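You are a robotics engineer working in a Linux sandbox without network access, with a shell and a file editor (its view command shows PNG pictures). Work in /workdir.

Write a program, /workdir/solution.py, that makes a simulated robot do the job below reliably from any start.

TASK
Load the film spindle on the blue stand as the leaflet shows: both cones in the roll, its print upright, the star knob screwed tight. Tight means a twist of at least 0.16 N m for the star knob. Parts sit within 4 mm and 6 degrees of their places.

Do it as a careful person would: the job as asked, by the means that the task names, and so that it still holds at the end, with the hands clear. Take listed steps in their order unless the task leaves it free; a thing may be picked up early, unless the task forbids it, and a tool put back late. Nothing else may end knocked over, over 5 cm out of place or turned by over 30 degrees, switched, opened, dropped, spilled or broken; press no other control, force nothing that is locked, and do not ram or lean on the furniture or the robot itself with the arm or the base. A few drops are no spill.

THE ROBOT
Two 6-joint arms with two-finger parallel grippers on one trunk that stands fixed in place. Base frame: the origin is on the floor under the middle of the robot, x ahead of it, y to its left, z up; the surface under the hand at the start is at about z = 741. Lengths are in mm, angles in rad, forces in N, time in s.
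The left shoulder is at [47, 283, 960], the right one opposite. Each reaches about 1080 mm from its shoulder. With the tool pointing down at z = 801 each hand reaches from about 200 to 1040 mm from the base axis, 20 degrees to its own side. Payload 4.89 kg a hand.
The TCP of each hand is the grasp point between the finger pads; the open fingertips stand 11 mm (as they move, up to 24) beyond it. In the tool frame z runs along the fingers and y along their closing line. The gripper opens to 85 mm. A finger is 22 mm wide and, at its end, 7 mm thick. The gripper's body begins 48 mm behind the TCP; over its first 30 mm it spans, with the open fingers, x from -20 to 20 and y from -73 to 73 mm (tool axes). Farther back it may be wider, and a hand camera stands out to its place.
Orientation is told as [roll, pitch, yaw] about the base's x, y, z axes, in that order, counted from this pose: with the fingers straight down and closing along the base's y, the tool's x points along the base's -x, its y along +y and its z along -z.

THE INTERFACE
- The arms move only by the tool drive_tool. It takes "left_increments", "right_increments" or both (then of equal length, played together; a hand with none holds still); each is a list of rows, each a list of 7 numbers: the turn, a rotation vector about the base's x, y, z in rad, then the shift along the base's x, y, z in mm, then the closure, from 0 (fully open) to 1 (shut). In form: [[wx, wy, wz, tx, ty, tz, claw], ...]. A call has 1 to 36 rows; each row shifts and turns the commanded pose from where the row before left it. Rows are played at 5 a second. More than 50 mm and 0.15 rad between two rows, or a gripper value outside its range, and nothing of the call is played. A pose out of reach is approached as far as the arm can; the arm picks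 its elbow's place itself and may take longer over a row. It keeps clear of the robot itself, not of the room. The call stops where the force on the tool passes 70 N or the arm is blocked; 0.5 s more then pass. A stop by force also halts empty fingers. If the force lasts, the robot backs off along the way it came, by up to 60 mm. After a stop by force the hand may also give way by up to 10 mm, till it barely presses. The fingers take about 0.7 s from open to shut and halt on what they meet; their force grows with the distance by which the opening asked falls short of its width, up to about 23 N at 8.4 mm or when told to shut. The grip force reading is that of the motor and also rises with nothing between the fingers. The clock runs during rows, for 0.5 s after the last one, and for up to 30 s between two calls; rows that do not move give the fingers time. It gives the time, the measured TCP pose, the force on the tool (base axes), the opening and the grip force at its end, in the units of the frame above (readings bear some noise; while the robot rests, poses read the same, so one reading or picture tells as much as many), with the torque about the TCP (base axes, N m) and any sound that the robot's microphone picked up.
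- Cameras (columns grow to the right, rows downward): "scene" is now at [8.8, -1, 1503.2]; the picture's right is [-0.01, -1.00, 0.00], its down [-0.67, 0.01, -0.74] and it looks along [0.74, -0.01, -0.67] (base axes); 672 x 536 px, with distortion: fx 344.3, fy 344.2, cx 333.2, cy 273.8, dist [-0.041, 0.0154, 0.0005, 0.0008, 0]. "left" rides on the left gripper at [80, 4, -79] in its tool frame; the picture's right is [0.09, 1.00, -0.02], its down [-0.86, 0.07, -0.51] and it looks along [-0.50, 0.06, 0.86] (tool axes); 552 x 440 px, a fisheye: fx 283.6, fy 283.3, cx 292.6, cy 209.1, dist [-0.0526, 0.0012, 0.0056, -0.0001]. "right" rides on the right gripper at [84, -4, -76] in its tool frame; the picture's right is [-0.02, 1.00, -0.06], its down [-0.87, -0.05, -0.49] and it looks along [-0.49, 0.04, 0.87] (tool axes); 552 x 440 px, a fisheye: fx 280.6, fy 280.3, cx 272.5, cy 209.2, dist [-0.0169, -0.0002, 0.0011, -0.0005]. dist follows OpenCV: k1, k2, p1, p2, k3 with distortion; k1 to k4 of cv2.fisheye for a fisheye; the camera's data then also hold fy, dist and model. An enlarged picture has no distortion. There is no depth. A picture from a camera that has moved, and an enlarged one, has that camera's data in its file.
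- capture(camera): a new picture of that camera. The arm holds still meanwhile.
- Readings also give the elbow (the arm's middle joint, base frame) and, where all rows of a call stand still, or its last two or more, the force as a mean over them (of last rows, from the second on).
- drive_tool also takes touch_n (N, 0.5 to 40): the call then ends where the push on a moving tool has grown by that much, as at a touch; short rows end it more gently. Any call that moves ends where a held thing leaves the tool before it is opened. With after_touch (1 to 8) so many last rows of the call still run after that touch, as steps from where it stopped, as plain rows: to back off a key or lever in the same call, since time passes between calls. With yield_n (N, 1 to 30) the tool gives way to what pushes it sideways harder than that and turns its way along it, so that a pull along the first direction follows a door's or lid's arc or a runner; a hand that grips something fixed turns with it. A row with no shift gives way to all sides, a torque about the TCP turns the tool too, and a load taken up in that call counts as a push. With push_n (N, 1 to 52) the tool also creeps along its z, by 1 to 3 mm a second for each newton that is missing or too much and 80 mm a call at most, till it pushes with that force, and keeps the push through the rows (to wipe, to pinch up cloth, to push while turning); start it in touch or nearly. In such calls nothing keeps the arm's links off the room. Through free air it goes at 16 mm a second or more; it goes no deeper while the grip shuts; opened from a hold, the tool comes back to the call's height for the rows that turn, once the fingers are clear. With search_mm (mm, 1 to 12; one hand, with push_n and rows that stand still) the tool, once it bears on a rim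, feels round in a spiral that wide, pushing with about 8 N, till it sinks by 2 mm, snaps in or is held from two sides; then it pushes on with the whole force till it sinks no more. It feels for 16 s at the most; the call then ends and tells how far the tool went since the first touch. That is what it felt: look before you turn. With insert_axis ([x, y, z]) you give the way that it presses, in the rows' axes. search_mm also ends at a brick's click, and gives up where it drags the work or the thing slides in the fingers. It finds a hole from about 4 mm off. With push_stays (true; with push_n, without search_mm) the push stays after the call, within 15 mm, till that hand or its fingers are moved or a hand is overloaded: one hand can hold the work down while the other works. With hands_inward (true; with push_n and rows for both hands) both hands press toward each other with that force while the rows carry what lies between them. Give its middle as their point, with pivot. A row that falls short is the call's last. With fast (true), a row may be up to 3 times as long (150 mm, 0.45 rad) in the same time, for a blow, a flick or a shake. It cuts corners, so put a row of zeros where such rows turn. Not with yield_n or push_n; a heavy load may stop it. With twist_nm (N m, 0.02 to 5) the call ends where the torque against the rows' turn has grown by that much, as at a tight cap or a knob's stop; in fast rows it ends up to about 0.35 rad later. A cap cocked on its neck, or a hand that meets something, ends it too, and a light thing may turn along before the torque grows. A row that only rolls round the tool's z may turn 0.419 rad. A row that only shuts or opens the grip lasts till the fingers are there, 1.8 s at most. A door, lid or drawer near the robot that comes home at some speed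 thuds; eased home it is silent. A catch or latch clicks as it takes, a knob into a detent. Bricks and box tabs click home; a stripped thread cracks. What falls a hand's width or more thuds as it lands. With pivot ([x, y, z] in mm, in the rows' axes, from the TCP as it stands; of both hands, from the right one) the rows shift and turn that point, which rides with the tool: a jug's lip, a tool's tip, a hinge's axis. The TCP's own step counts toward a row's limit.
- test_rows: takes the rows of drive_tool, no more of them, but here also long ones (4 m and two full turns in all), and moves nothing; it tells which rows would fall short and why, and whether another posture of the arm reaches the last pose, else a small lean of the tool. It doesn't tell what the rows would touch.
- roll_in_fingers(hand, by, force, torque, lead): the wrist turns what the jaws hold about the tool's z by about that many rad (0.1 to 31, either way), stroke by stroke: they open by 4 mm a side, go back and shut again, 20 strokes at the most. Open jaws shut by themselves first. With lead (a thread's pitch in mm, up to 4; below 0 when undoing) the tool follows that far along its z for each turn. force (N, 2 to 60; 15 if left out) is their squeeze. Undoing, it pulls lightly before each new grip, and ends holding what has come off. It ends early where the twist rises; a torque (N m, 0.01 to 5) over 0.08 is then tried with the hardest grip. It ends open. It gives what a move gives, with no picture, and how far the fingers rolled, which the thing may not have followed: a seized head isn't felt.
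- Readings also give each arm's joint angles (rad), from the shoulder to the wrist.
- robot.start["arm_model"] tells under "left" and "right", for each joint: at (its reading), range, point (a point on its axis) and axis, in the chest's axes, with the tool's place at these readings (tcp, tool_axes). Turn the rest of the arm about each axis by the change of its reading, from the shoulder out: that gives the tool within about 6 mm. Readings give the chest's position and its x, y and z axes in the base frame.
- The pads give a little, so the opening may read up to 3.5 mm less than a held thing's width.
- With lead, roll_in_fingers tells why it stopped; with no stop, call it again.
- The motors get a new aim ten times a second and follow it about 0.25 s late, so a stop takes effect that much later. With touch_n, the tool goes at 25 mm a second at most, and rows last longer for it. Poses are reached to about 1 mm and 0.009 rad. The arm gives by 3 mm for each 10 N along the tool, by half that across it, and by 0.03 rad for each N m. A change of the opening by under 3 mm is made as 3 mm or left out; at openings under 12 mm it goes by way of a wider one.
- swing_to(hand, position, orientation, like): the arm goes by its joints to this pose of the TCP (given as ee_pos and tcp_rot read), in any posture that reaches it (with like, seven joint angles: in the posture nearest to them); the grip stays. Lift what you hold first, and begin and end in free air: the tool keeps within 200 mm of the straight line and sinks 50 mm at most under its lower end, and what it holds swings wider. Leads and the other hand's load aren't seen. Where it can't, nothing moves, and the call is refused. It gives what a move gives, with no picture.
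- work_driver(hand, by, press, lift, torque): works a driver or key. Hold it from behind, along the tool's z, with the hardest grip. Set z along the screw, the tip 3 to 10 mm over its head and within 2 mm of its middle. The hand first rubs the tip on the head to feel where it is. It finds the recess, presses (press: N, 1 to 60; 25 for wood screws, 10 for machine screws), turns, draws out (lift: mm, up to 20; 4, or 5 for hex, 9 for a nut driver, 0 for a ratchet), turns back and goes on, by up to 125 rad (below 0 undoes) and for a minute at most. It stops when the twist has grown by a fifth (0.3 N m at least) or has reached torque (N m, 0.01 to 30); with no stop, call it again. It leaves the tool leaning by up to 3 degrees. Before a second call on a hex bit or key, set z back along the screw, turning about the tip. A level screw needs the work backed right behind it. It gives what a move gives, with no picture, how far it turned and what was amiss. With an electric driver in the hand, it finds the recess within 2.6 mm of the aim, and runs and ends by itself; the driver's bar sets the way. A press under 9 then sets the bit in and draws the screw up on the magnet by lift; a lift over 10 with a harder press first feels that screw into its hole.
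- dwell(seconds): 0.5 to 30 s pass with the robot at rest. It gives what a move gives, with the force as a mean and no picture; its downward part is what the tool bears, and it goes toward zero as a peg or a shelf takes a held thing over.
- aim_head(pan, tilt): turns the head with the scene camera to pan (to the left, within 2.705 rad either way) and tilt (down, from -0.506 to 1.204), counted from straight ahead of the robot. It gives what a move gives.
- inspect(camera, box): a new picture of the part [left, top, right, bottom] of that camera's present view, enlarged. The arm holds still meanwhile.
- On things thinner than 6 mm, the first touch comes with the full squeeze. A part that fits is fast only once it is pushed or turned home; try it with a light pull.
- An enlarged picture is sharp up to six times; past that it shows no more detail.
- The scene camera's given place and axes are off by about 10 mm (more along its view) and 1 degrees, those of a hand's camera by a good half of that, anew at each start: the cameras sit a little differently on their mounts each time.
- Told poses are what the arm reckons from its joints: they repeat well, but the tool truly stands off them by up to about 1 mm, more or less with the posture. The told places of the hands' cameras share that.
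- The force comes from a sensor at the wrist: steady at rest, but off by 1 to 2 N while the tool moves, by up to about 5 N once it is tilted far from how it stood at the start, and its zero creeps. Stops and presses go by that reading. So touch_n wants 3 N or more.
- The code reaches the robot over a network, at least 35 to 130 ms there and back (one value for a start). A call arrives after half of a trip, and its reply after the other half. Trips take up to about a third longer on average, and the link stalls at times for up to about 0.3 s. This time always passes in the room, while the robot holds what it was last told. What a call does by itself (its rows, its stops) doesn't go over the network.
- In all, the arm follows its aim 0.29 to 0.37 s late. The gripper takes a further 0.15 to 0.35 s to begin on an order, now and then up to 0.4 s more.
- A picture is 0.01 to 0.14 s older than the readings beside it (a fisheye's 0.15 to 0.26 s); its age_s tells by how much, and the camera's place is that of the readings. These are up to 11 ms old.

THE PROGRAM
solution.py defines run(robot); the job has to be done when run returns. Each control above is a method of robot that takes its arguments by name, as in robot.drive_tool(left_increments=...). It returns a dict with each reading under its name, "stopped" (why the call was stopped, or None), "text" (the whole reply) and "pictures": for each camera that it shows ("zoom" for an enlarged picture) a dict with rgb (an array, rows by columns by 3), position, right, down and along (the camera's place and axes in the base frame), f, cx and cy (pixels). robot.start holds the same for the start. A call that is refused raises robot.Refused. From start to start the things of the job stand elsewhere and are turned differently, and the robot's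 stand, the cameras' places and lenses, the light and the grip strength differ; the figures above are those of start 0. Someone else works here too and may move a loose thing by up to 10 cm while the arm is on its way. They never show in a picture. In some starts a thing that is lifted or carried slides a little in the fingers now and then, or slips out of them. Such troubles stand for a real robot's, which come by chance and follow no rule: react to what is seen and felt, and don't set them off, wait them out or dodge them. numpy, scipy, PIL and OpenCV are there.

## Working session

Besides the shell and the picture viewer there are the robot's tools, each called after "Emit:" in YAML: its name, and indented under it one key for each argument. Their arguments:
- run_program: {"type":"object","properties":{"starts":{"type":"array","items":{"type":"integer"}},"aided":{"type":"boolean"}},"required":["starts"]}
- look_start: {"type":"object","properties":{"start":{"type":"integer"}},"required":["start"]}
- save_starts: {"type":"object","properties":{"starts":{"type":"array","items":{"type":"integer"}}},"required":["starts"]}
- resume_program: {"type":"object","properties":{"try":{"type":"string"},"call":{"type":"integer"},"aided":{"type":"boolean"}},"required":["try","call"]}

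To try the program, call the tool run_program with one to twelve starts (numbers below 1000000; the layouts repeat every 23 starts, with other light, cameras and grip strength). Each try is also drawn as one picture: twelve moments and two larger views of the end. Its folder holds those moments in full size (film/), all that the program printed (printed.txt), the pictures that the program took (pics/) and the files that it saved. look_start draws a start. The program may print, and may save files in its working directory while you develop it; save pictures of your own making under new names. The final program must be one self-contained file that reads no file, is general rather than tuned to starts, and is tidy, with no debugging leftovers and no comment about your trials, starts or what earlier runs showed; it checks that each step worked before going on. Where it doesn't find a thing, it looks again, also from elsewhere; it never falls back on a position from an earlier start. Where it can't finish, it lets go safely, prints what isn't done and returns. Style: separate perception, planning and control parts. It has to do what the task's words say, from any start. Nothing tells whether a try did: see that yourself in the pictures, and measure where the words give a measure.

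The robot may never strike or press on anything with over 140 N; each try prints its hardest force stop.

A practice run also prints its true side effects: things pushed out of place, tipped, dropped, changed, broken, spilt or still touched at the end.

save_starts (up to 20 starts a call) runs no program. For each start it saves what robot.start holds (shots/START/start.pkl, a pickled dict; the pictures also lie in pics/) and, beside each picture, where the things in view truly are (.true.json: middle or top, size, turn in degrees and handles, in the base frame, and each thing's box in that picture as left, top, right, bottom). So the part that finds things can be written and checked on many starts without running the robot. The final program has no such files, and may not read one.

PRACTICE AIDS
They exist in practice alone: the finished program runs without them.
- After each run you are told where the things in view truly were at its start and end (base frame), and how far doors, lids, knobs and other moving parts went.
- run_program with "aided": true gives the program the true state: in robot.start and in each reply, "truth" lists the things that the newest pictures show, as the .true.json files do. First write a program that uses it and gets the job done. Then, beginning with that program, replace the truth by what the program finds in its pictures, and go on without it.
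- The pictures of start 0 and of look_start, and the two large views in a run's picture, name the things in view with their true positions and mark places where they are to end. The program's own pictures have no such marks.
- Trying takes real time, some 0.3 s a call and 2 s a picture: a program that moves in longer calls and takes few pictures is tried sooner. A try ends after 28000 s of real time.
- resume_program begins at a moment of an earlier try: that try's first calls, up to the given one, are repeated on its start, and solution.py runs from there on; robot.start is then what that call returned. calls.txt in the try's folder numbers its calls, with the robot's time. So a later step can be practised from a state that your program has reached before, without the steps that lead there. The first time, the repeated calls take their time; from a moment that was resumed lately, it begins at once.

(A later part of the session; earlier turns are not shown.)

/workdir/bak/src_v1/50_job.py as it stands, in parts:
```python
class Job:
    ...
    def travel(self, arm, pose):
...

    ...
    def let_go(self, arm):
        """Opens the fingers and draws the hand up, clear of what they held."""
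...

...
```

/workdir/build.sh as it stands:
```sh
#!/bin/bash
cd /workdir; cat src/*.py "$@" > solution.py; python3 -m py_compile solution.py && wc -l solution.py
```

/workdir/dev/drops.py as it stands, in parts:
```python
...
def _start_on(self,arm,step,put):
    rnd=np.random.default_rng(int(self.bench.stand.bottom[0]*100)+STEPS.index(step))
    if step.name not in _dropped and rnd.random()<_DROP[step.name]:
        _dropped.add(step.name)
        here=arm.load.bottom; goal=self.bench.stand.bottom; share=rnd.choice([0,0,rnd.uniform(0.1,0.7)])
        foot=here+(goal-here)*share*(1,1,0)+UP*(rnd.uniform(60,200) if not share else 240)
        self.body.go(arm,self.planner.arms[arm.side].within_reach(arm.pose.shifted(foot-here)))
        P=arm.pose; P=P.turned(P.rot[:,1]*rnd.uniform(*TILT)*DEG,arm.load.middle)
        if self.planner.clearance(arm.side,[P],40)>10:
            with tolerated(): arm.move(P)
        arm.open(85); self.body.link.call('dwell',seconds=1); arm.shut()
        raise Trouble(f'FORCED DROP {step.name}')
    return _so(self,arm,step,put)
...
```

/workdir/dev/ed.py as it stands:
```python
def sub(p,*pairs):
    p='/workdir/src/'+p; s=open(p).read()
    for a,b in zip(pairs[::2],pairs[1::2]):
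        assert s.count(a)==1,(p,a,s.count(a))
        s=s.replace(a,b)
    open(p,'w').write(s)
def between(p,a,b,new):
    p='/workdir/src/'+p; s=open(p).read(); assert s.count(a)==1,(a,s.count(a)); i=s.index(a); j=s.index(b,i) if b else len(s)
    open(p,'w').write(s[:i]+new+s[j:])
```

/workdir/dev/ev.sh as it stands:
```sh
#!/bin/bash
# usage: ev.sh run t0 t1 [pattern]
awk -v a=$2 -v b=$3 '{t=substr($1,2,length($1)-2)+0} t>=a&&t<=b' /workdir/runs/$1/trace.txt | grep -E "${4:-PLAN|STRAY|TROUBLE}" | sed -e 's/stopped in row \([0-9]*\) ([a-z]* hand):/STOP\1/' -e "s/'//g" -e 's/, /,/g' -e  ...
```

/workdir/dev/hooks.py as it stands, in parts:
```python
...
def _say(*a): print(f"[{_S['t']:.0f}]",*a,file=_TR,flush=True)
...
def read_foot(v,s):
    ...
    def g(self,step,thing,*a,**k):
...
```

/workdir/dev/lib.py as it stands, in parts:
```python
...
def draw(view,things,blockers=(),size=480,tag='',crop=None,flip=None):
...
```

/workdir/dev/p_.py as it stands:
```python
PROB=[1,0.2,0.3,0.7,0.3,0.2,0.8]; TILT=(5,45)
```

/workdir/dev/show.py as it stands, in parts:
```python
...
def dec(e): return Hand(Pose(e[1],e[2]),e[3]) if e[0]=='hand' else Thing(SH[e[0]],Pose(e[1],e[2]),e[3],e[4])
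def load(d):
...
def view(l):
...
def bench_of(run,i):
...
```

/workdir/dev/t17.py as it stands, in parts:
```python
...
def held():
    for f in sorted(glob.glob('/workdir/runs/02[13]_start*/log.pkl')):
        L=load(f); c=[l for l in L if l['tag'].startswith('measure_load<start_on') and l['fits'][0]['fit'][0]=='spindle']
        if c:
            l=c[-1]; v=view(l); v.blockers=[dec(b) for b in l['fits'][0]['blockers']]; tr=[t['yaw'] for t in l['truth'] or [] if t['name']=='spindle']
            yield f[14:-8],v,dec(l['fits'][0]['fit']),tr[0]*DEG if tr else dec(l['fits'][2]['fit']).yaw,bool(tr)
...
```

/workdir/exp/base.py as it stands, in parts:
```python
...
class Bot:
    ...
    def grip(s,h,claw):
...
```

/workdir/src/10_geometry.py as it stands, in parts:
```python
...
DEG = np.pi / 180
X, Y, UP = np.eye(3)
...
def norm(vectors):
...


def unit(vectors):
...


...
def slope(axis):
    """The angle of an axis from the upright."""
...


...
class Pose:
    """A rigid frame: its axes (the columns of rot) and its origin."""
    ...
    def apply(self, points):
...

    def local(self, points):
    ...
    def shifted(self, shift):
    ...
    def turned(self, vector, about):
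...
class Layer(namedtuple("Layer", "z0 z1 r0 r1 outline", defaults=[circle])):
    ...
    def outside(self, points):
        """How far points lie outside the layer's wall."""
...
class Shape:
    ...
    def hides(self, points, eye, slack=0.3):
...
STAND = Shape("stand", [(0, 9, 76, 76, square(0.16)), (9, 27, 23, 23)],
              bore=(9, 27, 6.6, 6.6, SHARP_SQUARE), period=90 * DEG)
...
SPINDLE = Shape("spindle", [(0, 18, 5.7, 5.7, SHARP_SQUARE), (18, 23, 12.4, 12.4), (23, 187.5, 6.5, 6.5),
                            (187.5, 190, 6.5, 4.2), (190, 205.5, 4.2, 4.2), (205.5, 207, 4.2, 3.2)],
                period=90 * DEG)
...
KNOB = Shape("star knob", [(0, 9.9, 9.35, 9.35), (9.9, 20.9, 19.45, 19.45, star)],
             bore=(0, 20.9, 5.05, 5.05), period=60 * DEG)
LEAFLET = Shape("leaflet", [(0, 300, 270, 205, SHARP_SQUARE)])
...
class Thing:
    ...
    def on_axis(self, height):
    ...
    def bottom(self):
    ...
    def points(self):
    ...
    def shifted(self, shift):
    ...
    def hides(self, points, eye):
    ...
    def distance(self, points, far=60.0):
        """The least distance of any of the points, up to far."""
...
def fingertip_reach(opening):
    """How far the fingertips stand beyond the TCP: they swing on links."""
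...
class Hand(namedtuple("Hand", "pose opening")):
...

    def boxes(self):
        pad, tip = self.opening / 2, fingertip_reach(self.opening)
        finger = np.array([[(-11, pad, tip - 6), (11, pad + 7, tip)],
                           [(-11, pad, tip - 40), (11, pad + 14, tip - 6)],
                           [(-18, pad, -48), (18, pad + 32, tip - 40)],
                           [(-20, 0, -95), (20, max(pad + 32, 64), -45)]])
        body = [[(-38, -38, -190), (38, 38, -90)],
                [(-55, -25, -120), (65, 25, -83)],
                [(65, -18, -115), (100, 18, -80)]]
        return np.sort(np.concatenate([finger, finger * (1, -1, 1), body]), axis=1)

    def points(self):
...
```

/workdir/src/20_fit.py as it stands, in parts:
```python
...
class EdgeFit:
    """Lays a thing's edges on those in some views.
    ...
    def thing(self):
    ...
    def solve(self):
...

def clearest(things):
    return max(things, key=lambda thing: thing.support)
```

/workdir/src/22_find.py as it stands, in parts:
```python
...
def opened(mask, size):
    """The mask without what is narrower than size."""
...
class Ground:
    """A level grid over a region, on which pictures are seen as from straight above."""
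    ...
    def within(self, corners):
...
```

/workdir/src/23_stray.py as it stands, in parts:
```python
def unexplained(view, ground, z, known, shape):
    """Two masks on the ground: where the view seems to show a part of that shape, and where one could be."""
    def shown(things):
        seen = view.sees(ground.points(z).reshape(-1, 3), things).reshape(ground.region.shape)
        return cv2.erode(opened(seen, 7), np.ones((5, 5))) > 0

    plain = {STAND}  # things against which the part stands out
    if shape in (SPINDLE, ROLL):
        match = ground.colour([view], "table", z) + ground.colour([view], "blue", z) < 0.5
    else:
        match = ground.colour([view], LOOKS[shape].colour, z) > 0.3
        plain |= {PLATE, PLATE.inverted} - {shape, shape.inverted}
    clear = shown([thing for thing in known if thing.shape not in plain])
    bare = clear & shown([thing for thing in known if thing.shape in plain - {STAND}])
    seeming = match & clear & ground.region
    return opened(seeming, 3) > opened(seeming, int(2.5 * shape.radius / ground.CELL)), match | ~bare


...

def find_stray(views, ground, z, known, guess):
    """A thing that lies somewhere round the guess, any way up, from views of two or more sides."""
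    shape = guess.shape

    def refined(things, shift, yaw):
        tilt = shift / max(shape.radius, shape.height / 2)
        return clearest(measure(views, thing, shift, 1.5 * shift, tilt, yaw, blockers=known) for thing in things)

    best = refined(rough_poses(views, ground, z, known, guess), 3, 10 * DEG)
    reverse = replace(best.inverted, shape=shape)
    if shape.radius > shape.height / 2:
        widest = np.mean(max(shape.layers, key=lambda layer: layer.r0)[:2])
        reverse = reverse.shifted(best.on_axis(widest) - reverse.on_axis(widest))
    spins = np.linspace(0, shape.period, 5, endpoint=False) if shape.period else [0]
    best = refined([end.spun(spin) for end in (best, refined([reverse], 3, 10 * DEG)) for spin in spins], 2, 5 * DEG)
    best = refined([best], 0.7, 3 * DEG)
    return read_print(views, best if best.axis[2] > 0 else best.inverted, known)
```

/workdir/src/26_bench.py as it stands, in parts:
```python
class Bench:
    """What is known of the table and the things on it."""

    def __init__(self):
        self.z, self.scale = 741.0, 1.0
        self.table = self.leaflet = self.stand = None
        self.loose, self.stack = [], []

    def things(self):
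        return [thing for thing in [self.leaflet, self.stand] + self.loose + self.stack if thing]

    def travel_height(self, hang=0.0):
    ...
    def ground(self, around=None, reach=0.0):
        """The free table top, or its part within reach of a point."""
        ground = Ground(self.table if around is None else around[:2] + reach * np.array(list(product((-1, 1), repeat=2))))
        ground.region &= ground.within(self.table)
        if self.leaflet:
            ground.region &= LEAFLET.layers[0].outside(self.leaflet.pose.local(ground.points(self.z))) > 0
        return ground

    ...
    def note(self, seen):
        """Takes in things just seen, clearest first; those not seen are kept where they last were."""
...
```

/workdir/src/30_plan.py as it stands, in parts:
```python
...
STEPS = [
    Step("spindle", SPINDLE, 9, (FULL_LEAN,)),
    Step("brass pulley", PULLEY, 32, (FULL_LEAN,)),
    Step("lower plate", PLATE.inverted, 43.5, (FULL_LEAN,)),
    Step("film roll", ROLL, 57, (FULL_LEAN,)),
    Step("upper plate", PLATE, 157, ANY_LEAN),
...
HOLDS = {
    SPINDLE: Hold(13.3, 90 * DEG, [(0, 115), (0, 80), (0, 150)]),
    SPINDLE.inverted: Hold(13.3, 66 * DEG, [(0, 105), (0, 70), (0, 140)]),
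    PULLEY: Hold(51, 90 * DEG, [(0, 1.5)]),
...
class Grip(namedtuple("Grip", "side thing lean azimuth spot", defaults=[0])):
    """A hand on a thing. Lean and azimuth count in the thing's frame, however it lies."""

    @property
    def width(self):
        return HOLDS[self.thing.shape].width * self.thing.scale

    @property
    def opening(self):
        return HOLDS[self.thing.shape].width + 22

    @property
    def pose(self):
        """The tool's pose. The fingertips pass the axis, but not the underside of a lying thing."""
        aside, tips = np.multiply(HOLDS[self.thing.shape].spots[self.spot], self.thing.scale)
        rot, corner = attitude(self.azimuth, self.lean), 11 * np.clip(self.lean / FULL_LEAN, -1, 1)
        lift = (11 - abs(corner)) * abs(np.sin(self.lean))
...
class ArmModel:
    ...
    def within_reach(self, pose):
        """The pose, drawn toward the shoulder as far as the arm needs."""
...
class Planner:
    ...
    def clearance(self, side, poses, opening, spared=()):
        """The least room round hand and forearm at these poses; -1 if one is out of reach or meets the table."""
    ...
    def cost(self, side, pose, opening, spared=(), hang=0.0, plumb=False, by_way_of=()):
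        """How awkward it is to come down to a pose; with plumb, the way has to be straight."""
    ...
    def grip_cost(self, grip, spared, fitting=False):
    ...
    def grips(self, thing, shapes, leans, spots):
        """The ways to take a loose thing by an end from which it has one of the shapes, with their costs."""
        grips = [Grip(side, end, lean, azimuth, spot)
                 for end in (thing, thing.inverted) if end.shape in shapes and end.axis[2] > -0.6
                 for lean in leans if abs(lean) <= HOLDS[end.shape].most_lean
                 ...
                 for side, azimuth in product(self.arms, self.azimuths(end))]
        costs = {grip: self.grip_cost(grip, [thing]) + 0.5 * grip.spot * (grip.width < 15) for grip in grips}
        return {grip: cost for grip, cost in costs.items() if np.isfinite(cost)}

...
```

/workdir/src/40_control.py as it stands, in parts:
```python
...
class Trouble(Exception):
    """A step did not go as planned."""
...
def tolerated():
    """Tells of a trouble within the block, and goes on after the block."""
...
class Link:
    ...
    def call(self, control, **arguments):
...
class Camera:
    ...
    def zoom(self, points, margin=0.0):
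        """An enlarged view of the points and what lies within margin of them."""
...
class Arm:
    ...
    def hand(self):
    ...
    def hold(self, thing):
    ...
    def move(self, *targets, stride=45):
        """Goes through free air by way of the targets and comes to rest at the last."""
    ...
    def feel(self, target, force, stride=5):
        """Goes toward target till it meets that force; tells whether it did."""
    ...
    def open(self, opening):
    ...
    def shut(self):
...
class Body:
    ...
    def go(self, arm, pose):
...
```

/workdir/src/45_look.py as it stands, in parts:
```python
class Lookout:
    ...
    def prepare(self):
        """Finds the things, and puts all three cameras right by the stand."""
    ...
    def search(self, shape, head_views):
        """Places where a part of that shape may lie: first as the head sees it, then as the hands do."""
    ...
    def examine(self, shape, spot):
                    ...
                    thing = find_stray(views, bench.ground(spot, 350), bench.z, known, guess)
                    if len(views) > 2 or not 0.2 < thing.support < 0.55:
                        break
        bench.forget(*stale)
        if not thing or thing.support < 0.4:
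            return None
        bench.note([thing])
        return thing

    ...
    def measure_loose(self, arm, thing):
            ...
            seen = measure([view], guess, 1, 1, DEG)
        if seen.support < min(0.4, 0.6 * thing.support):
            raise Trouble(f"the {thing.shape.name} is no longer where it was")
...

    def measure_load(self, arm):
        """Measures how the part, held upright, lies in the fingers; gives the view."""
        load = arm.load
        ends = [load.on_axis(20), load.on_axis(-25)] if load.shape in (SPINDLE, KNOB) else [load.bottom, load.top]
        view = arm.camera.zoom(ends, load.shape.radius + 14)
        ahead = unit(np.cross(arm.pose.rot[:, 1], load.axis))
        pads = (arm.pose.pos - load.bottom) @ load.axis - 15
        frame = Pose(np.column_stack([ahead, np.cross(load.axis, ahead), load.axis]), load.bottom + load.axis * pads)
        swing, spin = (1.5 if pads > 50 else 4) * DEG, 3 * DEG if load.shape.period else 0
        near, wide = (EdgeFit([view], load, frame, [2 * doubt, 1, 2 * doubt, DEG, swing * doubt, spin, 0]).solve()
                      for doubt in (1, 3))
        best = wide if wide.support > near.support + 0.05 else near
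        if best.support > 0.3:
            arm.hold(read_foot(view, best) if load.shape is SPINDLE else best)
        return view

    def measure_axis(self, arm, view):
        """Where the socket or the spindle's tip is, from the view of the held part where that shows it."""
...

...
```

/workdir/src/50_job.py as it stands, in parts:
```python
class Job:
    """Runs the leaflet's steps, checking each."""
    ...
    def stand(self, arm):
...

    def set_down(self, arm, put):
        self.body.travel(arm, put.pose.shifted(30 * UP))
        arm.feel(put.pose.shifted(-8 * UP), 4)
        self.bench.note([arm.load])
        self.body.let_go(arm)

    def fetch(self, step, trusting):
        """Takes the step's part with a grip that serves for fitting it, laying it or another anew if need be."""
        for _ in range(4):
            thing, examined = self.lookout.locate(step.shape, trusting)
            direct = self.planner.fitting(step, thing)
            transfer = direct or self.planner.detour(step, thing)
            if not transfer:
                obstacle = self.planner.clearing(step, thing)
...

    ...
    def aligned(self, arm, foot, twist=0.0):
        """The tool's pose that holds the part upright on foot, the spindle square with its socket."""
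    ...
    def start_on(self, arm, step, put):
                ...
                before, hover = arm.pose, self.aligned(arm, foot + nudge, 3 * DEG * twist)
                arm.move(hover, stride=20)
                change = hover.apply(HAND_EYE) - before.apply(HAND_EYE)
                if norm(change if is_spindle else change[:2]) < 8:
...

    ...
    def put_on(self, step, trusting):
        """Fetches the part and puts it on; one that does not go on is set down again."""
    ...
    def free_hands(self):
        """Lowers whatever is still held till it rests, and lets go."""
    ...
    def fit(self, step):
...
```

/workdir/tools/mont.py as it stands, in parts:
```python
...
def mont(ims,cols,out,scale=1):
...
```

View /workdir/my/m1.png

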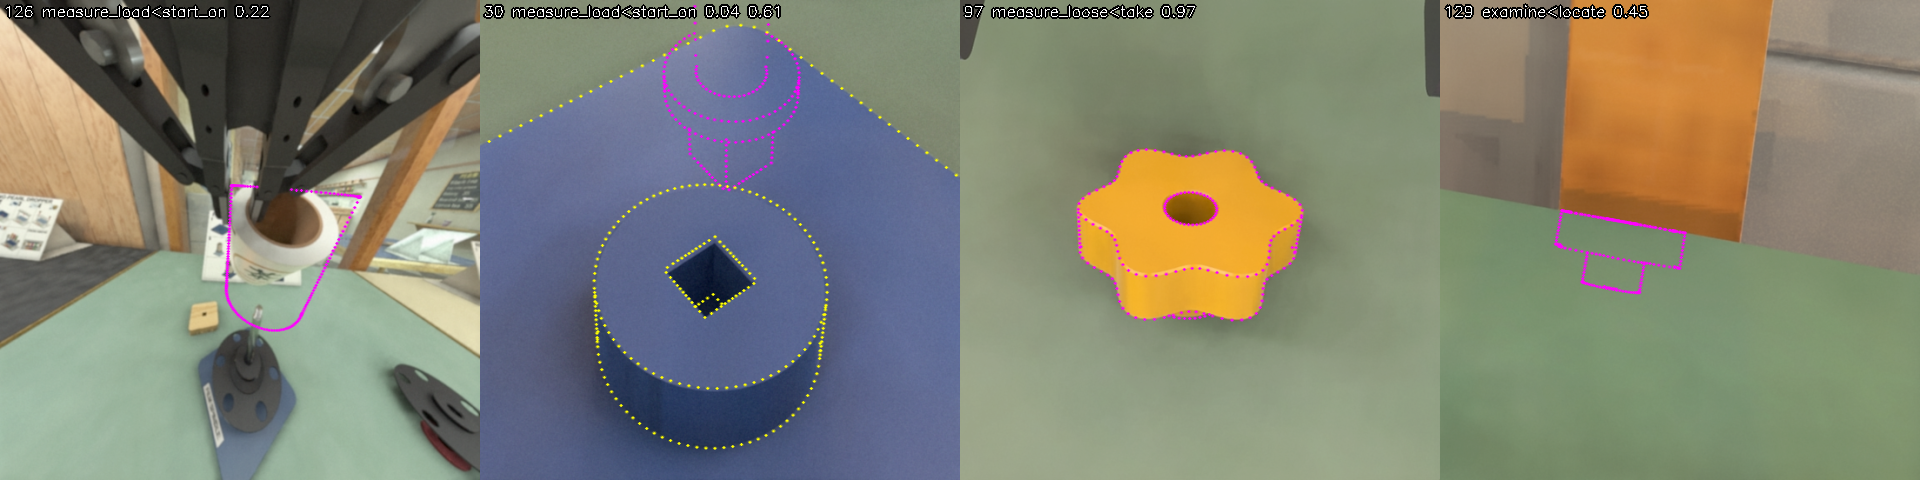

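```bash
cd /workdir && python3 - <<'EOF'
import glob,re,collections,numpy as np
D=collections.defaultdict(list)
for f in sorted(glob.glob('runs/02[345]_*/trace.txt')):
    best={}
    for l in open(f):
        m=re.search(r'fit (\d+) (measure_load|measure_loose|measure_fitted)\S* ([a-z ~]+?) sup ([\d.]+)',l)
        if m: k=(m[1],m[2],m[3]); best[k]=max(best.get(k,0),float(m[4]))
    for (i,w,n),s in best.items():
        if not ('025_start6' in f and 'roll' in n): D[w,n].append(s)
for k in sorted(D): v=np.sort(D[k]); print(k,len(v),v[:7],np.median(v))
EOF
S=640 python3 dev/show.py 025_start6 24 25 31
```

```text
('measure_fitted', 'brass pulley') 43 [0.12 0.14 0.14 0.14 0.15 0.15 0.15] 0.17
('measure_fitted', 'film roll') 25 [0.08 0.08 0.09 0.09 0.1  0.11 0.11] 0.72
('measure_fitted', 'red disc') 17 [0.19 0.22 0.26 0.28 0.79 0.81 0.84] 0.86
('measure_fitted', 'side plate') 31 [0.05 0.05 0.05 0.06 0.12 0.15 0.18] 0.66
('measure_fitted', 'side plate~') 13 [0.05 0.05 0.05 0.05 0.06 0.06 0.06] 0.06
('measure_fitted', 'spindle') 27 [0.09 0.09 0.1  0.11 0.11 0.12 0.12] 0.83
('measure_fitted', 'star knob') 157 [0.22 0.24 0.24 0.24 0.25 0.25 0.25] 0.89
('measure_load', 'brass pulley') 15 [0.69 0.71 0.71 0.72 0.72 0.73 0.73] 0.73
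('measure_load', 'film roll') 13 [0.62 0.63 0.64 0.65 0.66 0.66 0.69] 0.69
('measure_load', 'red disc') 13 [0.79 0.8  0.8  0.82 0.82 0.82 0.82] 0.82
('measure_load', 'side plate') 24 [0.49 0.52 0.53 0.53 0.57 0.58 0.59] 0.63
('measure_load', 'side plate~') 5 [0.59 0.64 0.69 0.7  0.7 ] 0.69
('measure_load', 'spindle') 58 [0.04 0.04 0.68 0.69 0.69 0.69 0.69] 0.81
('measure_load', 'star knob') 11 [0.82 0.82 0.82 0.83 0.83 0.85 0.85] 0.85
('measure_loose', 'brass pulley') 6 [0.86 0.86 0.87 0.87 0.87 0.89] 0.87
('measure_loose', 'film roll') 6 [0.78 0.79 0.81 0.84 0.84 0.86] 0.825
('measure_loose', 'holder') 6 [0.76 0.77 0.77 0.78 0.86 0.88] 0.775
('measure_loose', 'red disc') 6 [0.81 0.86 0.9  0.95 0.96 0.99] 0.925
('measure_loose', 'side plate') 5 [0.6  0.63 0.63 0.64 0.72] 0.63
('measure_loose', 'side plate~') 9 [0.62 0.66 0.67 0.68 0.69 0.69 0.7 ] 0.69
('measure_loose', 'spindle') 6 [0.71 0.8  0.8  0.82 0.83 0.87] 0.81
('measure_loose', 'spindle~') 8 [0.29 0.35 0.49 0.56 0.63 0.65 0.71] 0.595
('measure_loose', 'star knob') 6 [0.96 0.97 0.97 0.97 0.98 0.99] 0.97
```

View /workdir/my/m1.png

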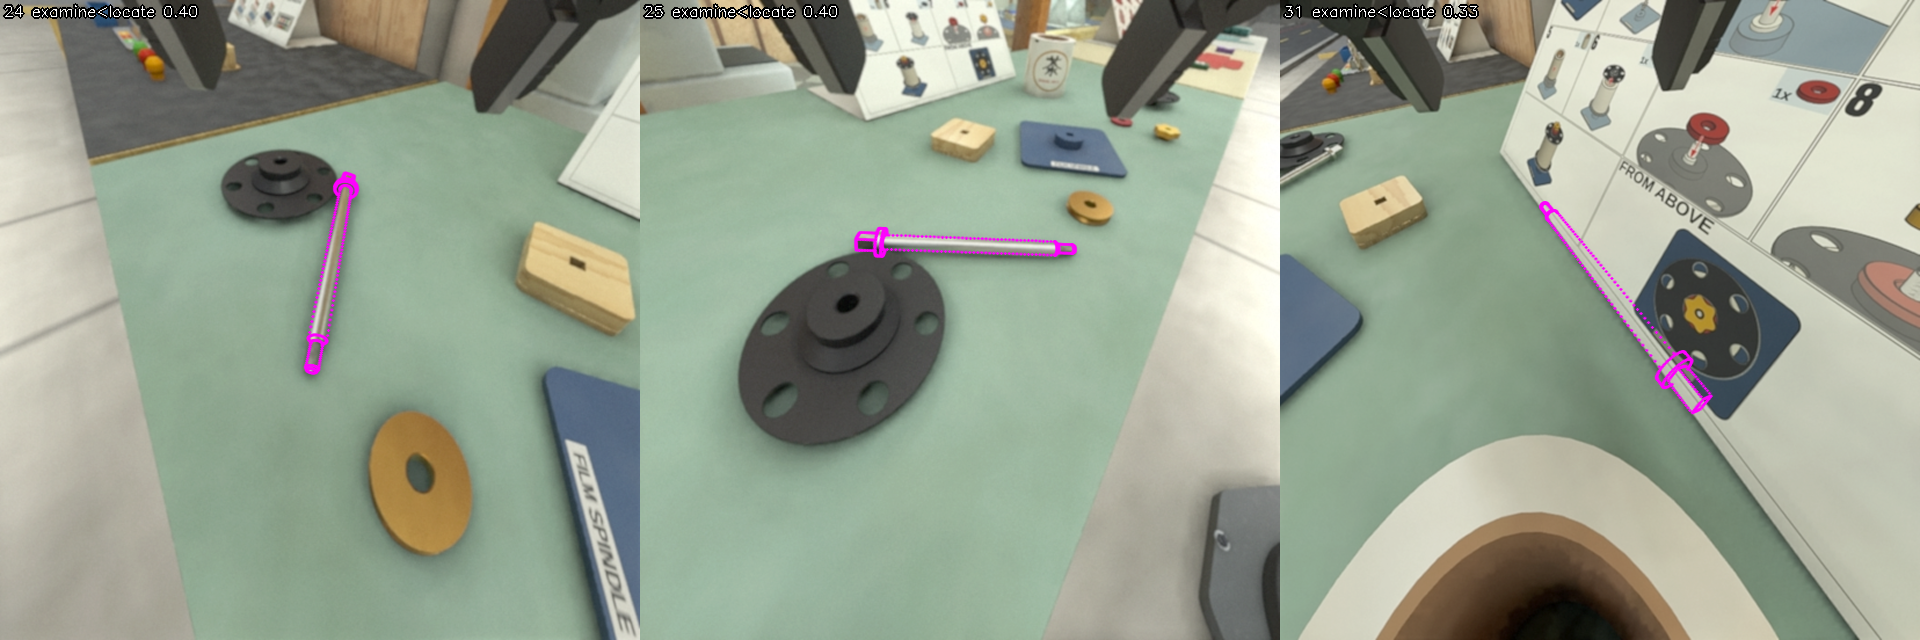

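```bash
cd /workdir/dev && cat > e_.py <<'EOF'
from ed import *
sub('23_stray.py','''def find_stray(views''','''def overlap(view, ground, z, known, thing):
    """How well the thing's outline covers a patch that seems to show it (0 to 1)."""
    seeming, possible = unexplained(view, ground, z, known, thing.shape)
    covered = thing.hides(ground.points(z).reshape(-1, 3), view.camera.pos).reshape(seeming.shape)
    near = cv2.dilate(np.uint8(covered), np.ones((11, 11))) > 0
    return np.sum(covered & seeming) / max(np.sum(near & seeming | covered & ~possible), 0.3 * covered.sum(), 1)


def find_stray(views''')
sub('26_bench.py','''        """The free table top, or its part within reach of a point."""
        ground = Ground(self.table if around is None else around[:2] + reach * np.array(list(product((-1, 1), repeat=2))))
        ground.region &= ground.within(self.table)
        if self.leaflet:
            ground.region &= LEAFLET.layers[0].outside(self.leaflet.pose.local(ground.points(self.z))) > 0
''','''        """The free table top as far as the arms reach, or its part within reach of a point."""
        ground = Ground(self.table if around is None else list(product(*np.add.outer(around[:2], (-reach, reach)))))
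        ground.region &= ground.within(self.table) & (ground.xy[..., 0] < self.FARTHEST)
        if self.leaflet:
            ground.region &= LEAFLET.layers[0].outside(self.leaflet.pose.local(ground.points(self.z))) > 12
''','''    """What is known of the table and the things on it."""
''','''    """What is known of the table and the things on it."""
    FARTHEST = 1160
''')
EOF
python3 e_.py; cat > t22.py <<'EOF'
from show import *
import re
for run in sys.argv[1:]:
    L=load(run); i0=[i for i,l in enumerate(L) if 'plan' in l][0]; b,P,_=bench_of(run,i0); out=[]
    for line in open(f'/workdir/runs/{run}/trace.txt'):
        m=re.search(r'STRAY \[([\d, ]+)\]',line)
        if not m: continue
        ids=eval(m[1]); 
        if len(ids)>2: continue
        F=[f for f in L[ids[1]]['fits']]; n3=len(L[ids[1]+1]['fits']) if f'STRAY [{ids[0]}, {ids[1]}, ' in open(f'/workdir/runs/{run}/trace.txt').read() else 0
        f=F[len(F)-n3-1]; t=dec(f['fit']); known=[dec(e) for e in f['blockers'] if e[0]!='hand']; g=b.ground(t.middle,350); o=[]
        for i in ids:
            v=view(L[i]); v.blockers=[dec(e) for e in L[i]['fits'][0]['blockers'] if e[0]=='hand']; o.append(overlap(v,g,b.z,known,t))
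        e=re.search(r'err \[(.*?)\]',line); e=norm(np.array(e[1].split(),float)) if e else -1
        out.append(f"{t.shape.name[-5:]} {'BAD' if e>15 else 'ok' if e>=0 else '?'} s{t.support:.2f} o{o[0]:.2f},{o[1]:.2f}")
    print(run,' | '.join(out))
EOF
python3 t22.py 025_start6 025_start7 025_start9 025_start11
```

```text
025_start6 indle BAD s0.20 o0.00,0.00 | indle ok s0.39 o0.83,0.72 | indle BAD s0.28 o0.08,0.23 | indle BAD s0.33 o0.25,0.25 | indle BAD s0.23 o0.00,0.00 | indle BAD s0.33 o0.05,0.06 | indle ok s0.40 o0.81,0.74 | indle BAD s0.30 o0.00,0.00 | indle BAD s0.31 o0.00,0.06 | indle BAD s0.23 o0.00,0.00 | indle BAD s0.29 o0.00,0.00 | indle BAD s0.32 o0.75,0.37 | indle BAD s0.33 o0.00,0.00 | indle BAD s0.31 o0.64,0.80 | indle ok s0.37 o0.66,0.56 | plate ok s0.60 o0.94,0.93 |  roll ? s0.94 o0.98,0.98 |  roll ? s0.77 o0.98,0.93 |  roll ? s0.72 o0.98,0.97 |  roll ? s0.69 o0.97,0.96 |  roll ? s0.71 o0.82,0.94 |  roll ? s0.87 o0.98,0.96 |  roll ? s0.71 o0.96,0.88 |  roll ? s0.17 o0.00,0.00 |  roll ? s0.81 o0.96,0.55 |  roll ? s0.78 o0.94,0.91 |  roll ? s0.84 o0.97,0.97 |  roll ? s0.71 o0.91,0.85
025_start7 indle ok s0.68 o0.76,0.84 | indle ok s0.48 o0.82,0.78 | indle ok s0.55 o0.75,0.80 | ulley ok s0.93 o0.93,0.94 | plate ok s0.67 o0.94,0.94 |  knob ok s0.89 o0.89,0.89
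025_start9 indle ok s0.46 o0.92,0.82 | indle ok s0.53 o0.86,0.87 | plate ok s0.61 o0.95,0.95 |  roll ok s0.63 o0.98,0.95 |  roll ok s0.68 o0.96,0.94 |  disc ok s0.72 o0.97,0.94 |  knob BAD s0.36 o0.00,0.00 |  knob BAD s0.41 o0.00,0.00 |  knob BAD s0.39 o0.00,0.00 |  knob BAD s0.40 o0.00,0.00 |  knob BAD s0.35 o0.00,0.00 |  knob BAD s0.35 o0.00,0.00 |  knob BAD s0.33 o0.00,0.00 |  knob BAD s0.43 o0.00,0.00 |  knob BAD s0.31 o0.00,0.00 |  knob BAD s0.34 o0.00,0.00 |  knob BAD s0.41 o0.00,0.00
025_start11 indle ok s0.68 o0.80,0.77 | indle ok s0.43 o0.75,0.86 | plate ok s0.66 o0.94,0.94 | plate ok s0.68 o0.95,0.94 |  disc ? s0.81 o0.97,0.95 |  knob ok s0.96 o0.93,0.93
```

```bash
cd /workdir && dev/ev.sh 025_start6 406 520 | cut -c1-130; cd dev; python3 - <<'EOF'
from show import *
for r in ['025_start6','025_start7','025_start9','025_start11']:
    L=load(r); i0=[i for i,l in enumerate(L) if 'plan' in l][0]; b,P,_=bench_of(r,i0)
    print(r,b.leaflet.bottom-270*b.leaflet.pose.rot[:,0],b.leaflet.yaw/DEG,[ (t['centre'],t['size'],t['yaw']) for l in L[:3] for t in l['truth'] or [] if 'leaf' in t['name']][:1])
EOF
```

```text
[414] STRAY [55,56,57] [1012.1 -38.3 752.9] spindle~ sup 0.34 at [1018.6 -233.1 747.6] slope 89.8>90 yaw 165.0 | err [305.7 -379.8
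[436] STRAY [59,60] [1014. -261.4 752.9] spindle sup 0.32 at [1016.1 -59.4 749.7] slope 87.6>-92 yaw 127.3 | err [301. -410.5 3. ]
[444] STRAY [59,60,61] [1014. -261.4 752.9] spindle~ sup 0.28 at [1015.9 -300.1 747.7] slope 89.1>91 yaw 137.3 | err [302.6 -446.9
[458] STRAY [62,63] [1014.5 -123.2 752.9] spindle~ sup 0.33 at [1021.8 1.4 743.2] slope 86.7>-92 yaw -58.7 | err [305.6 -349.6 -2.
[466] STRAY [62,63,64] [1014.5 -123.2 752.9] spindle~ sup 0.31 at [1017.2 -234.9 748.6] slope 88.8>91 yaw 145.8 | err [303. -381.7
[492] STRAY [66,67] [1194.8 433.3 752.9] spindle sup 0.31 at [1030.1 507. 741.2] slope 89.1>-4 yaw 138.1 | err [420.1 250.9 -8.2] 
[500] STRAY [66,67,68] [1194.8 433.3 752.9] spindle sup 0.34 at [1078.8 503.9 741.4] slope 89.4>-4 yaw -42.9 | err [468.8 247.3 -8
[520] STRAY [69,70] [742.7 275.7 752.9] spindle~ sup 0.37 at [637.2 182.4 737.5] slope 85.6>41 yaw -169.3 | err [1.9 0.6 -5.6] til
025_start6 [1030.62  -25.    741.72] 0.18033977030288836 []
025_start7 [1049.97  -22.12  739.33] -6.51970505985217 []
025_start9 [1058.58  -27.    737.66] 5.416009079816316 []
025_start11 [1021.94  213.    746.3 ] -0.06514050994078568 []
```

```bash
cd /workdir/dev; python3 - <<'EOF'
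from show import *
L=load('025_start6'); b,P,_=bench_of('025_start6',[i for i,l in enumerate(L) if 'plan' in l][0]); ims=[]
for i in (59,66,67):
    t=dec(L[i]['fits'][-1]['fit']); ims.append(draw(view(L[i]),[t,b.leaflet],[],640,str(i)))
mont(ims,3,'/workdir/my/m1.png')
EOF
```

```text
(no output)
```

View /workdir/my/m1.png

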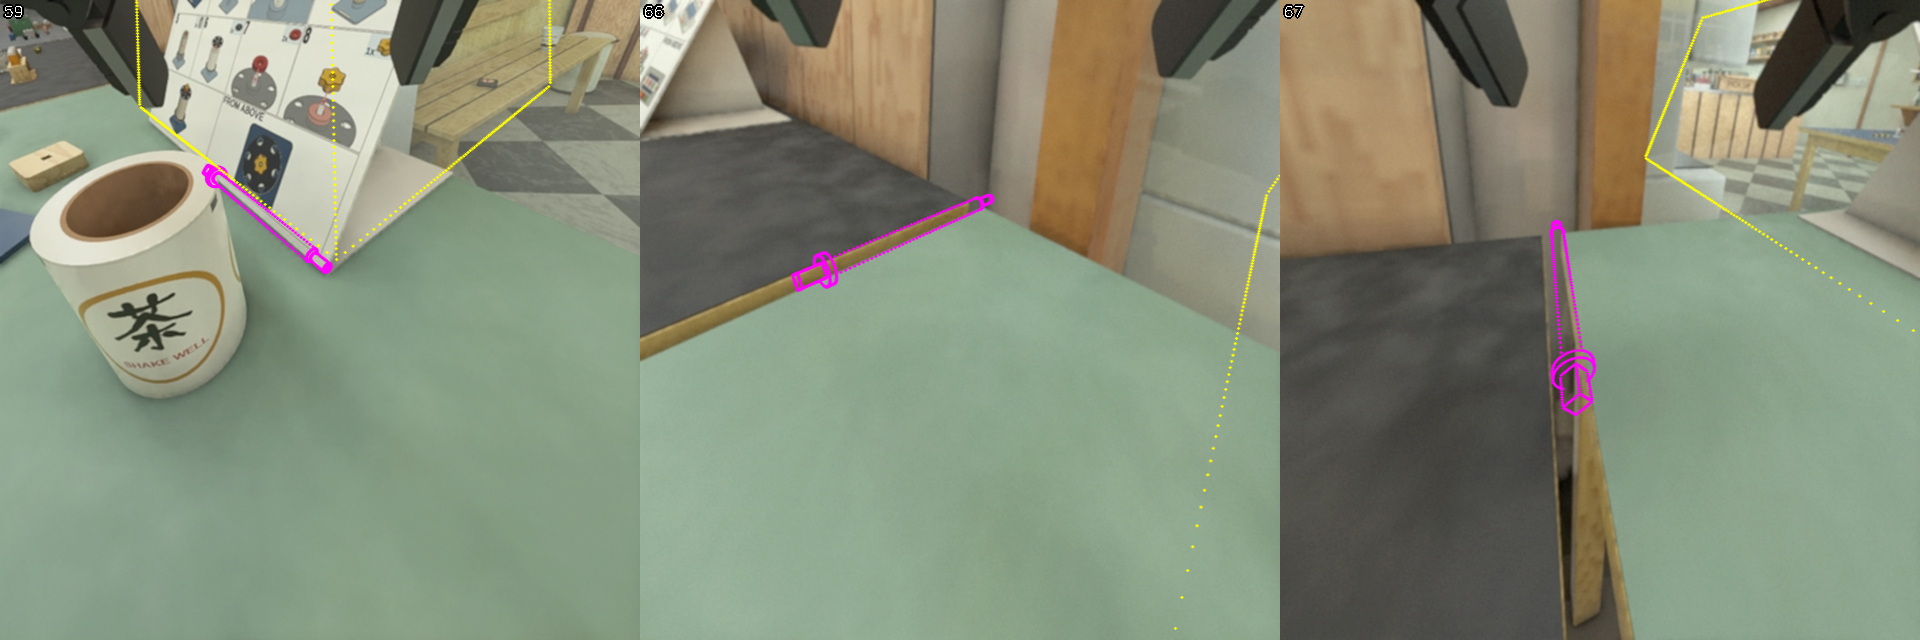

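```bash
cd /workdir/dev && cat > e_.py <<'EOF'
from ed import *
sub('23_stray.py','''    plain = {STAND}  # things against which the part stands out
''','''    plain = {STAND, LEAFLET}  # things against which the part stands out, by colour or by size
''','''    seeming = match & clear & ground.region
    return opened(seeming, 3) > opened(seeming, int(2.5 * shape.radius / ground.CELL)), match | ~bare
''','''    too_wide = opened(match & clear, int(2.8 * shape.radius / ground.CELL) | 1)
    return opened(match & clear & ground.region, 3) > too_wide, match | ~bare
''','''    best = refined([best], 0.7, 3 * DEG)
''','''    best = refined([best], 0.7, 3 * DEG)
    covering = np.mean([overlap(view, ground, z, known, best) for view in views])
    best = replace(best, support=(2 * best.support + covering) / 3)
''')
EOF
python3 e_.py; python3 t22.py 025_start6 025_start7| cut -c1-900; cat t11.py ds.py
```

```text
025_start6 indle BAD s0.20 o0.00,0.00 | indle ok s0.39 o0.83,0.72 | indle BAD s0.28 o0.00,0.00 | indle BAD s0.33 o0.00,0.11 | indle BAD s0.23 o0.00,0.00 | indle BAD s0.33 o0.05,0.02 | indle ok s0.40 o0.81,0.74 | indle BAD s0.30 o0.00,0.00 | indle BAD s0.31 o0.00,0.02 | indle BAD s0.23 o0.00,0.00 | indle BAD s0.29 o0.00,0.00 | indle BAD s0.32 o0.35,0.19 | indle BAD s0.33 o0.00,0.00 | indle BAD s0.31 o0.00,0.00 | indle ok s0.37 o0.66,0.56 | plate ok s0.60 o0.94,0.93 |  roll ? s0.94 o0.98,0.98 |  roll ? s0.77 o0.92,0.96 |  roll ? s0.72 o0.98,0.97 |  roll ? s0.69 o0.97,0.51 |  roll ? s0.71 o0.94,0.94 |  roll ? s0.87 o0.98,0.96 |  roll ? s0.71 o0.96,0.96 |  roll ? s0.17 o0.00,0.00 |  roll ? s0.81 o0.96,0.55 |  roll ? s0.78 o0.94,0.96 |  roll ? s0.84 o0.50,0.94 |  roll ? s0.71 o0.96,0.95
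025_start7 indle ok s0.68 o0.76,0.84 | indle ok s0.48 o0.82,0.78 | indle ok s0.55 o0.75,0.80 | ulley ok s0.93 o0.93,0.94 | plate ok s0.67 o0.94,0.94 |  knob ok s0.89 o0.89,0.89
from ds import *
def truth_thing(t,b):
    s=shp(t); th=standing(s,(0,0,0),b.scale,t['yaw']*DEG)
    if t['tilt']>135: th=replace(th.inverted,shape=s)
    return th.shifted(np.array(t['centre'])-th.middle)
names=sys.argv[1].split(','); ims=[]
for n in ([int(a) for a in sys.argv[2:]] or NS):
    b,H,T=dataset(n); base=list(b.loose)
    for t,V in T:
        if t['name'].split()[-1] not in names: continue
        s=shp(t); b.loose=base+[truth_thing(o,b) for o,_ in T if o is not t and (o['tilt']<30 or o['tilt']>150 or shp(o) is KNOB)]
        for v in V: v.blockers=[v.hand]
        t0=time.time(); c=np.array(t['centre']); G=b.ground()
        sp=sorted([x for h in H for x in stray_spots(h,G,b.z,b.things(),s)],key=lambda x:-x[0]); t1=time.time()
        d=[int(norm(p-c)) for a,p in sp]; p=sp[int(np.argmin(d))][1] if d and min(d)<120 else c+15
        g=standing(s,p-UP*s.height/2,b.scale); r=find_stray(V,b.ground(p,300),b.z,b.things(),g)
        print(n,s.name,[(int(a),x) for (a,_),x in zip(sp,d)][:6],f'sup {r.support:.2f} err',(r.middle-c).round(1),f"tilt {slope(r.axis)/DEG:.0f}/{t['tilt']} {t1-t0:.1f}s {time.time()-t1:.1f}s",flush=True)
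        ims+=[draw(v,[r],[v.hand],320,f'{n} {r.support:.2f}',crop=1.3) for v in V]
mont(ims,6,f'/workdir/my/m_{names[0]}.png')
from show import *
SH['leaflet']=LEAFLET
def shp(t): return [s for s in SH.values() if s.name.split()[-1]==t['name'].split()[-1]][0]
def dataset(n):
    L=load(f'022_start{n}'); k=[i for i,l in enumerate(L) if 'meta' in l][0]; m=L[k]['meta']
    def vw(l):
        P=dict(l['pic']); P['rgb']=cv2.imdecode(P['rgb'],1); v=View(P,Pose(*m['errors'][l['cam']]))
        v.hand=None if l['cam']=='scene' else Hand(tool(l['state'],l['cam']),l['state'][l['cam']+'_grip_width']); return v
    b=Bench(); b.z,b.scale,b.table=m['z'],m['scale'],m['table']; b.stand=dec(m['stand']); b.leaflet=m['leaflet'] and dec(m['leaflet']); b.loose=[dec(e) for e in m['loose']]
    T={}; b.table=find_table(vw(L[k-2]),b.z)
    for l in L[k+1:]:
        if 'target' in l: T.setdefault(tuple(l['target']['centre']),(l['target'],[]))[1].append(vw(l))
    return b,[vw(L[k-1]),vw(L[k])],list(T.values())
NS=(30,55,33,34,35,59,38,40)
if __name__=='__main__':
    ims=[]
    for n in NS:
        b,H,T=dataset(n)
        for t,V in T:
            print(n,t['name'][-7:],np.array(t['centre'])-(0,0,b.z),t['tilt'],len(V),end=' | ')
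            if t['name']=='spindle':
                for v in V: ims.append(draw(v,[],size=320,tag=str(n)))
        print()
    print(T[0][0]); mont(ims,6,'/workdir/my/m1.png')
```

```bash
cd /workdir/dev && cat > e_.py <<'EOF'
from ed import *
between('45_look.py','    def measure_load(self, arm):','    def measure_axis','''    def measure_load(self, arm):
        """Measures how the part lies in the fingers, where it may have slid or swung; gives a close view of it."""
        for swings in ([0], range(-63, 64, 9), [0]):
            pads, closing = arm.hand.pads, arm.pose.rot[:, 1]
            loads = [replace(arm.load, pose=arm.load.pose.turned(closing * swing * DEG, pads)) for swing in swings]
            shape = arm.held.shape
            heights = (-25, 20) if shape in (SPINDLE, KNOB) else (0, shape.height)
            view = arm.camera.zoom([load.on_axis(height) for load in loads for height in heights], shape.radius + 14)
            seen = clearest(fit_held(view, load, arm.hand) for load in loads)
            if seen.support > 0.36:
                arm.hold(read_foot(view, seen) if shape is SPINDLE else seen)
                if len(loads) == 1:
                    return view
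        raise Trouble(f"the {shape.name} does not show in the fingers")

''')
sub('45_look.py','''not 0.2 < thing.support < 0.55:''','''not 0.3 < thing.support < 0.5:''','''thing.support < 0.4:
            return None
        bench.note''','''thing.support < 0.38:
            return None
        bench.note''',
'''        if seen.support < min(0.4, 0.6 * thing.support):''','''        if seen.support < (0.2 if seen.shape.name == SPINDLE.name else 0.36):''')
sub('20_fit.py','''def clearest(things):''','''def fit_held(view, guess, hand):
    """Measures a thing in the hand; it moves mostly in the plane of the pads."""
    ahead, lever = unit(np.cross(hand.pose.rot[:, 1], guess.axis)), (hand.pads - guess.bottom) @ guess.axis
    frame = Pose(np.column_stack([ahead, np.cross(guess.axis, ahead), guess.axis]), guess.bottom + guess.axis * lever)
    swing, spin = (1.5 if lever > 50 else 4) * DEG, 3 * DEG if guess.shape.period else 0
    near, wide = (EdgeFit([view], guess, frame, [2 * doubt, 1, 2 * doubt, DEG, swing * doubt, spin, 0]).solve()
                  for doubt in (1, 3))
    return wide if wide.support > near.support + 0.05 else near


def clearest(things):''')
sub('10_geometry.py','''    def boxes(self):''','''    @property
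    def pads(self):
        """About where the fingers bear on what they hold."""
        return self.pose.apply(UP * (fingertip_reach(self.opening) - 6))

    def boxes(self):''')
sub('30_plan.py','[(0, 115), (0, 80), (0, 150)]','[(0, 80), (0, 115), (0, 50)]','[(0, 105), (0, 70), (0, 140)]','[(0, 100), (0, 70), (0, 130)]',
'''        costs = {grip: self.grip_cost(grip, [thing]) + 0.5 * grip.spot * (grip.width < 15) for grip in grips}
''','''        off_balance = 0.5 + 6 * np.sin(slope(thing.axis)) if thing.shape.name == SPINDLE.name else 0.0
        costs = {grip: self.grip_cost(grip, [thing]) + off_balance * (grip.spot > 0) for grip in grips}
''')
between('50_job.py','    def set_down(self, arm, put):','    def fetch','''    def set_down(self, arm, put):
        """Lowers the part by feel from a height that allows for its having swung."""
        pose, lift = put.pose, UP * (20 + 0.55 * put.thing.shape.height)
        self.body.travel(arm, self.planner.arms[arm.side].within_reach(pose.shifted(lift)))
        if slope(put.thing.axis) < DEG:
            self.lookout.measure_load(arm)
            pose = self.aligned(arm, put.thing.bottom)
            arm.move(pose.shifted(20 * UP))
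        arm.feel(pose.shifted(-8 * UP), 7)
        self.bench.note([arm.load])
        self.body.let_go(arm)

''')
sub('50_job.py','''                arm.move(hover, stride=20)
''','''                if not is_spindle and abs(slope(-hover.rot[:, 2]) - put.lean) > 12 * DEG:
                    raise Trouble(f"the {step.name} has swung in the fingers")
                arm.move(hover, stride=20)
''')
EOF
python3 e_.py; cat > t23.py <<'EOF'
from show import *
L=load('025_start6')
for i in [i for i,l in enumerate(L) if l['tag'].startswith('measure_load<start_on') and l['t']>800]:
    l=L[i]; v=view(l); h=dec(l['fits'][0]['blockers'][0]); v.blockers=[h]; g=dec(l['fits'][0]['guess']); t0=time.time()
    R=[fit_held(v,replace(g,pose=g.pose.turned(h.pose.rot[:,1]*s*DEG,h.pads)),h) for s in range(-63,64,9)]
    r=clearest(R); print(i,[round(x.support,2) for x in R],slope(r.axis)/DEG,time.time()-t0)
EOF
python3 t23.py
```

```text
109 [0.32, 0.42, 0.67, 0.66, 0.67, 0.68, 0.08, 0.12, 0.11, 0.07, 0.06, 0.06, 0.17, 0.16, 0.12] 33.869190089278256 0.9378182888031006
126 [0.39, 0.65, 0.65, 0.63, 0.65, 0.12, 0.12, 0.14, 0.16, 0.18, 0.2, 0.23, 0.22, 0.16, 0.21] 40.80948157748092 0.9317827224731445
143 [0.19, 0.61, 0.62, 0.6, 0.62, 0.62, 0.06, 0.13, 0.13, 0.06, 0.07, 0.04, 0.27, 0.11, 0.16] 38.35463799727232 0.920086145401001
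160 [0.37, 0.72, 0.7, 0.72, 0.73, 0.14, 0.22, 0.18, 0.13, 0.15, 0.17, 0.28, 0.24, 0.24, 0.24] 42.45366490915763 0.944281816482544
179 [0.26, 0.71, 0.72, 0.71, 0.71, 0.71, 0.16, 0.13, 0.14, 0.12, 0.16, 0.24, 0.17, 0.12, 0.2] 37.10623668963997 0.9031627178192139
196 [0.24, 0.42, 0.78, 0.77, 0.77, 0.76, 0.19, 0.15, 0.16, 0.16, 0.16, 0.22, 0.22, 0.21, 0.17] 36.571689100165074 0.9483158588409424
```

```bash
cd /workdir && sed -i 's/range(-63, 64, 9)/range(-60, 61, 12)/; s/if seen.support > 0.36:/if seen.support > 0.4:/' src/45_look.py && cat > exp/e13.py <<'EOF'

# ---- dev only: drop and recover, over and over
def _run(robot):
    job=Job(robot); job.lookout.prepare(); b=job.bench; rnd=np.random.default_rng(int(b.stand.bottom[0]*100)); home=Job.slide_home
    def drop(self,arm,_):
        _say('TROUBLE ---- STARTED ON OK',arm.held.shape.name)
        arm.move(arm.pose.shifted(30*UP),stride=10)
        for _ in range(200):
            foot=np.array([rnd.uniform(700,930),b.stand.bottom[1]+rnd.uniform(-330,330),b.z+rnd.uniform(60,170)])
            P=arm.pose.shifted(foot-arm.load.bottom); Q=P.turned(P.rot[:,1]*rnd.uniform(10,65)*DEG,foot+UP*arm.held.shape.height/2)
            if self.planner.clearance(arm.side,[P,Q],85)>25 and self.planner.cost(arm.side,P,40)<9 and min(t.distance(P.apply(arm.held.points())) for t in b.things())>25: break
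        self.body.go(arm,P); arm.move(Q); arm.open(85); self.body.link.call('dwell',seconds=1); arm.shut(); job.n+=1
        raise Trouble('FORCED DROP')
    for k,count in PLAN:
        step=STEPS[k]; job.n=0; Job.slide_home=Job.start_thread=drop
        for attempt in range(2*count+1):
            if job.n==count: break
            with tolerated(): job.put_on(step,attempt==0)
            with tolerated(): job.free_hands()
        if k==0: Job.slide_home=home; job.fit(step)
EOF
printf 'PLAN=[(0,3),(6,4),(4,3),(3,4)]\n' > dev/p_.py && ./build.sh dev/hooks.py dev/p_.py exp/e13.py
```

```text
1956 solution.py
```

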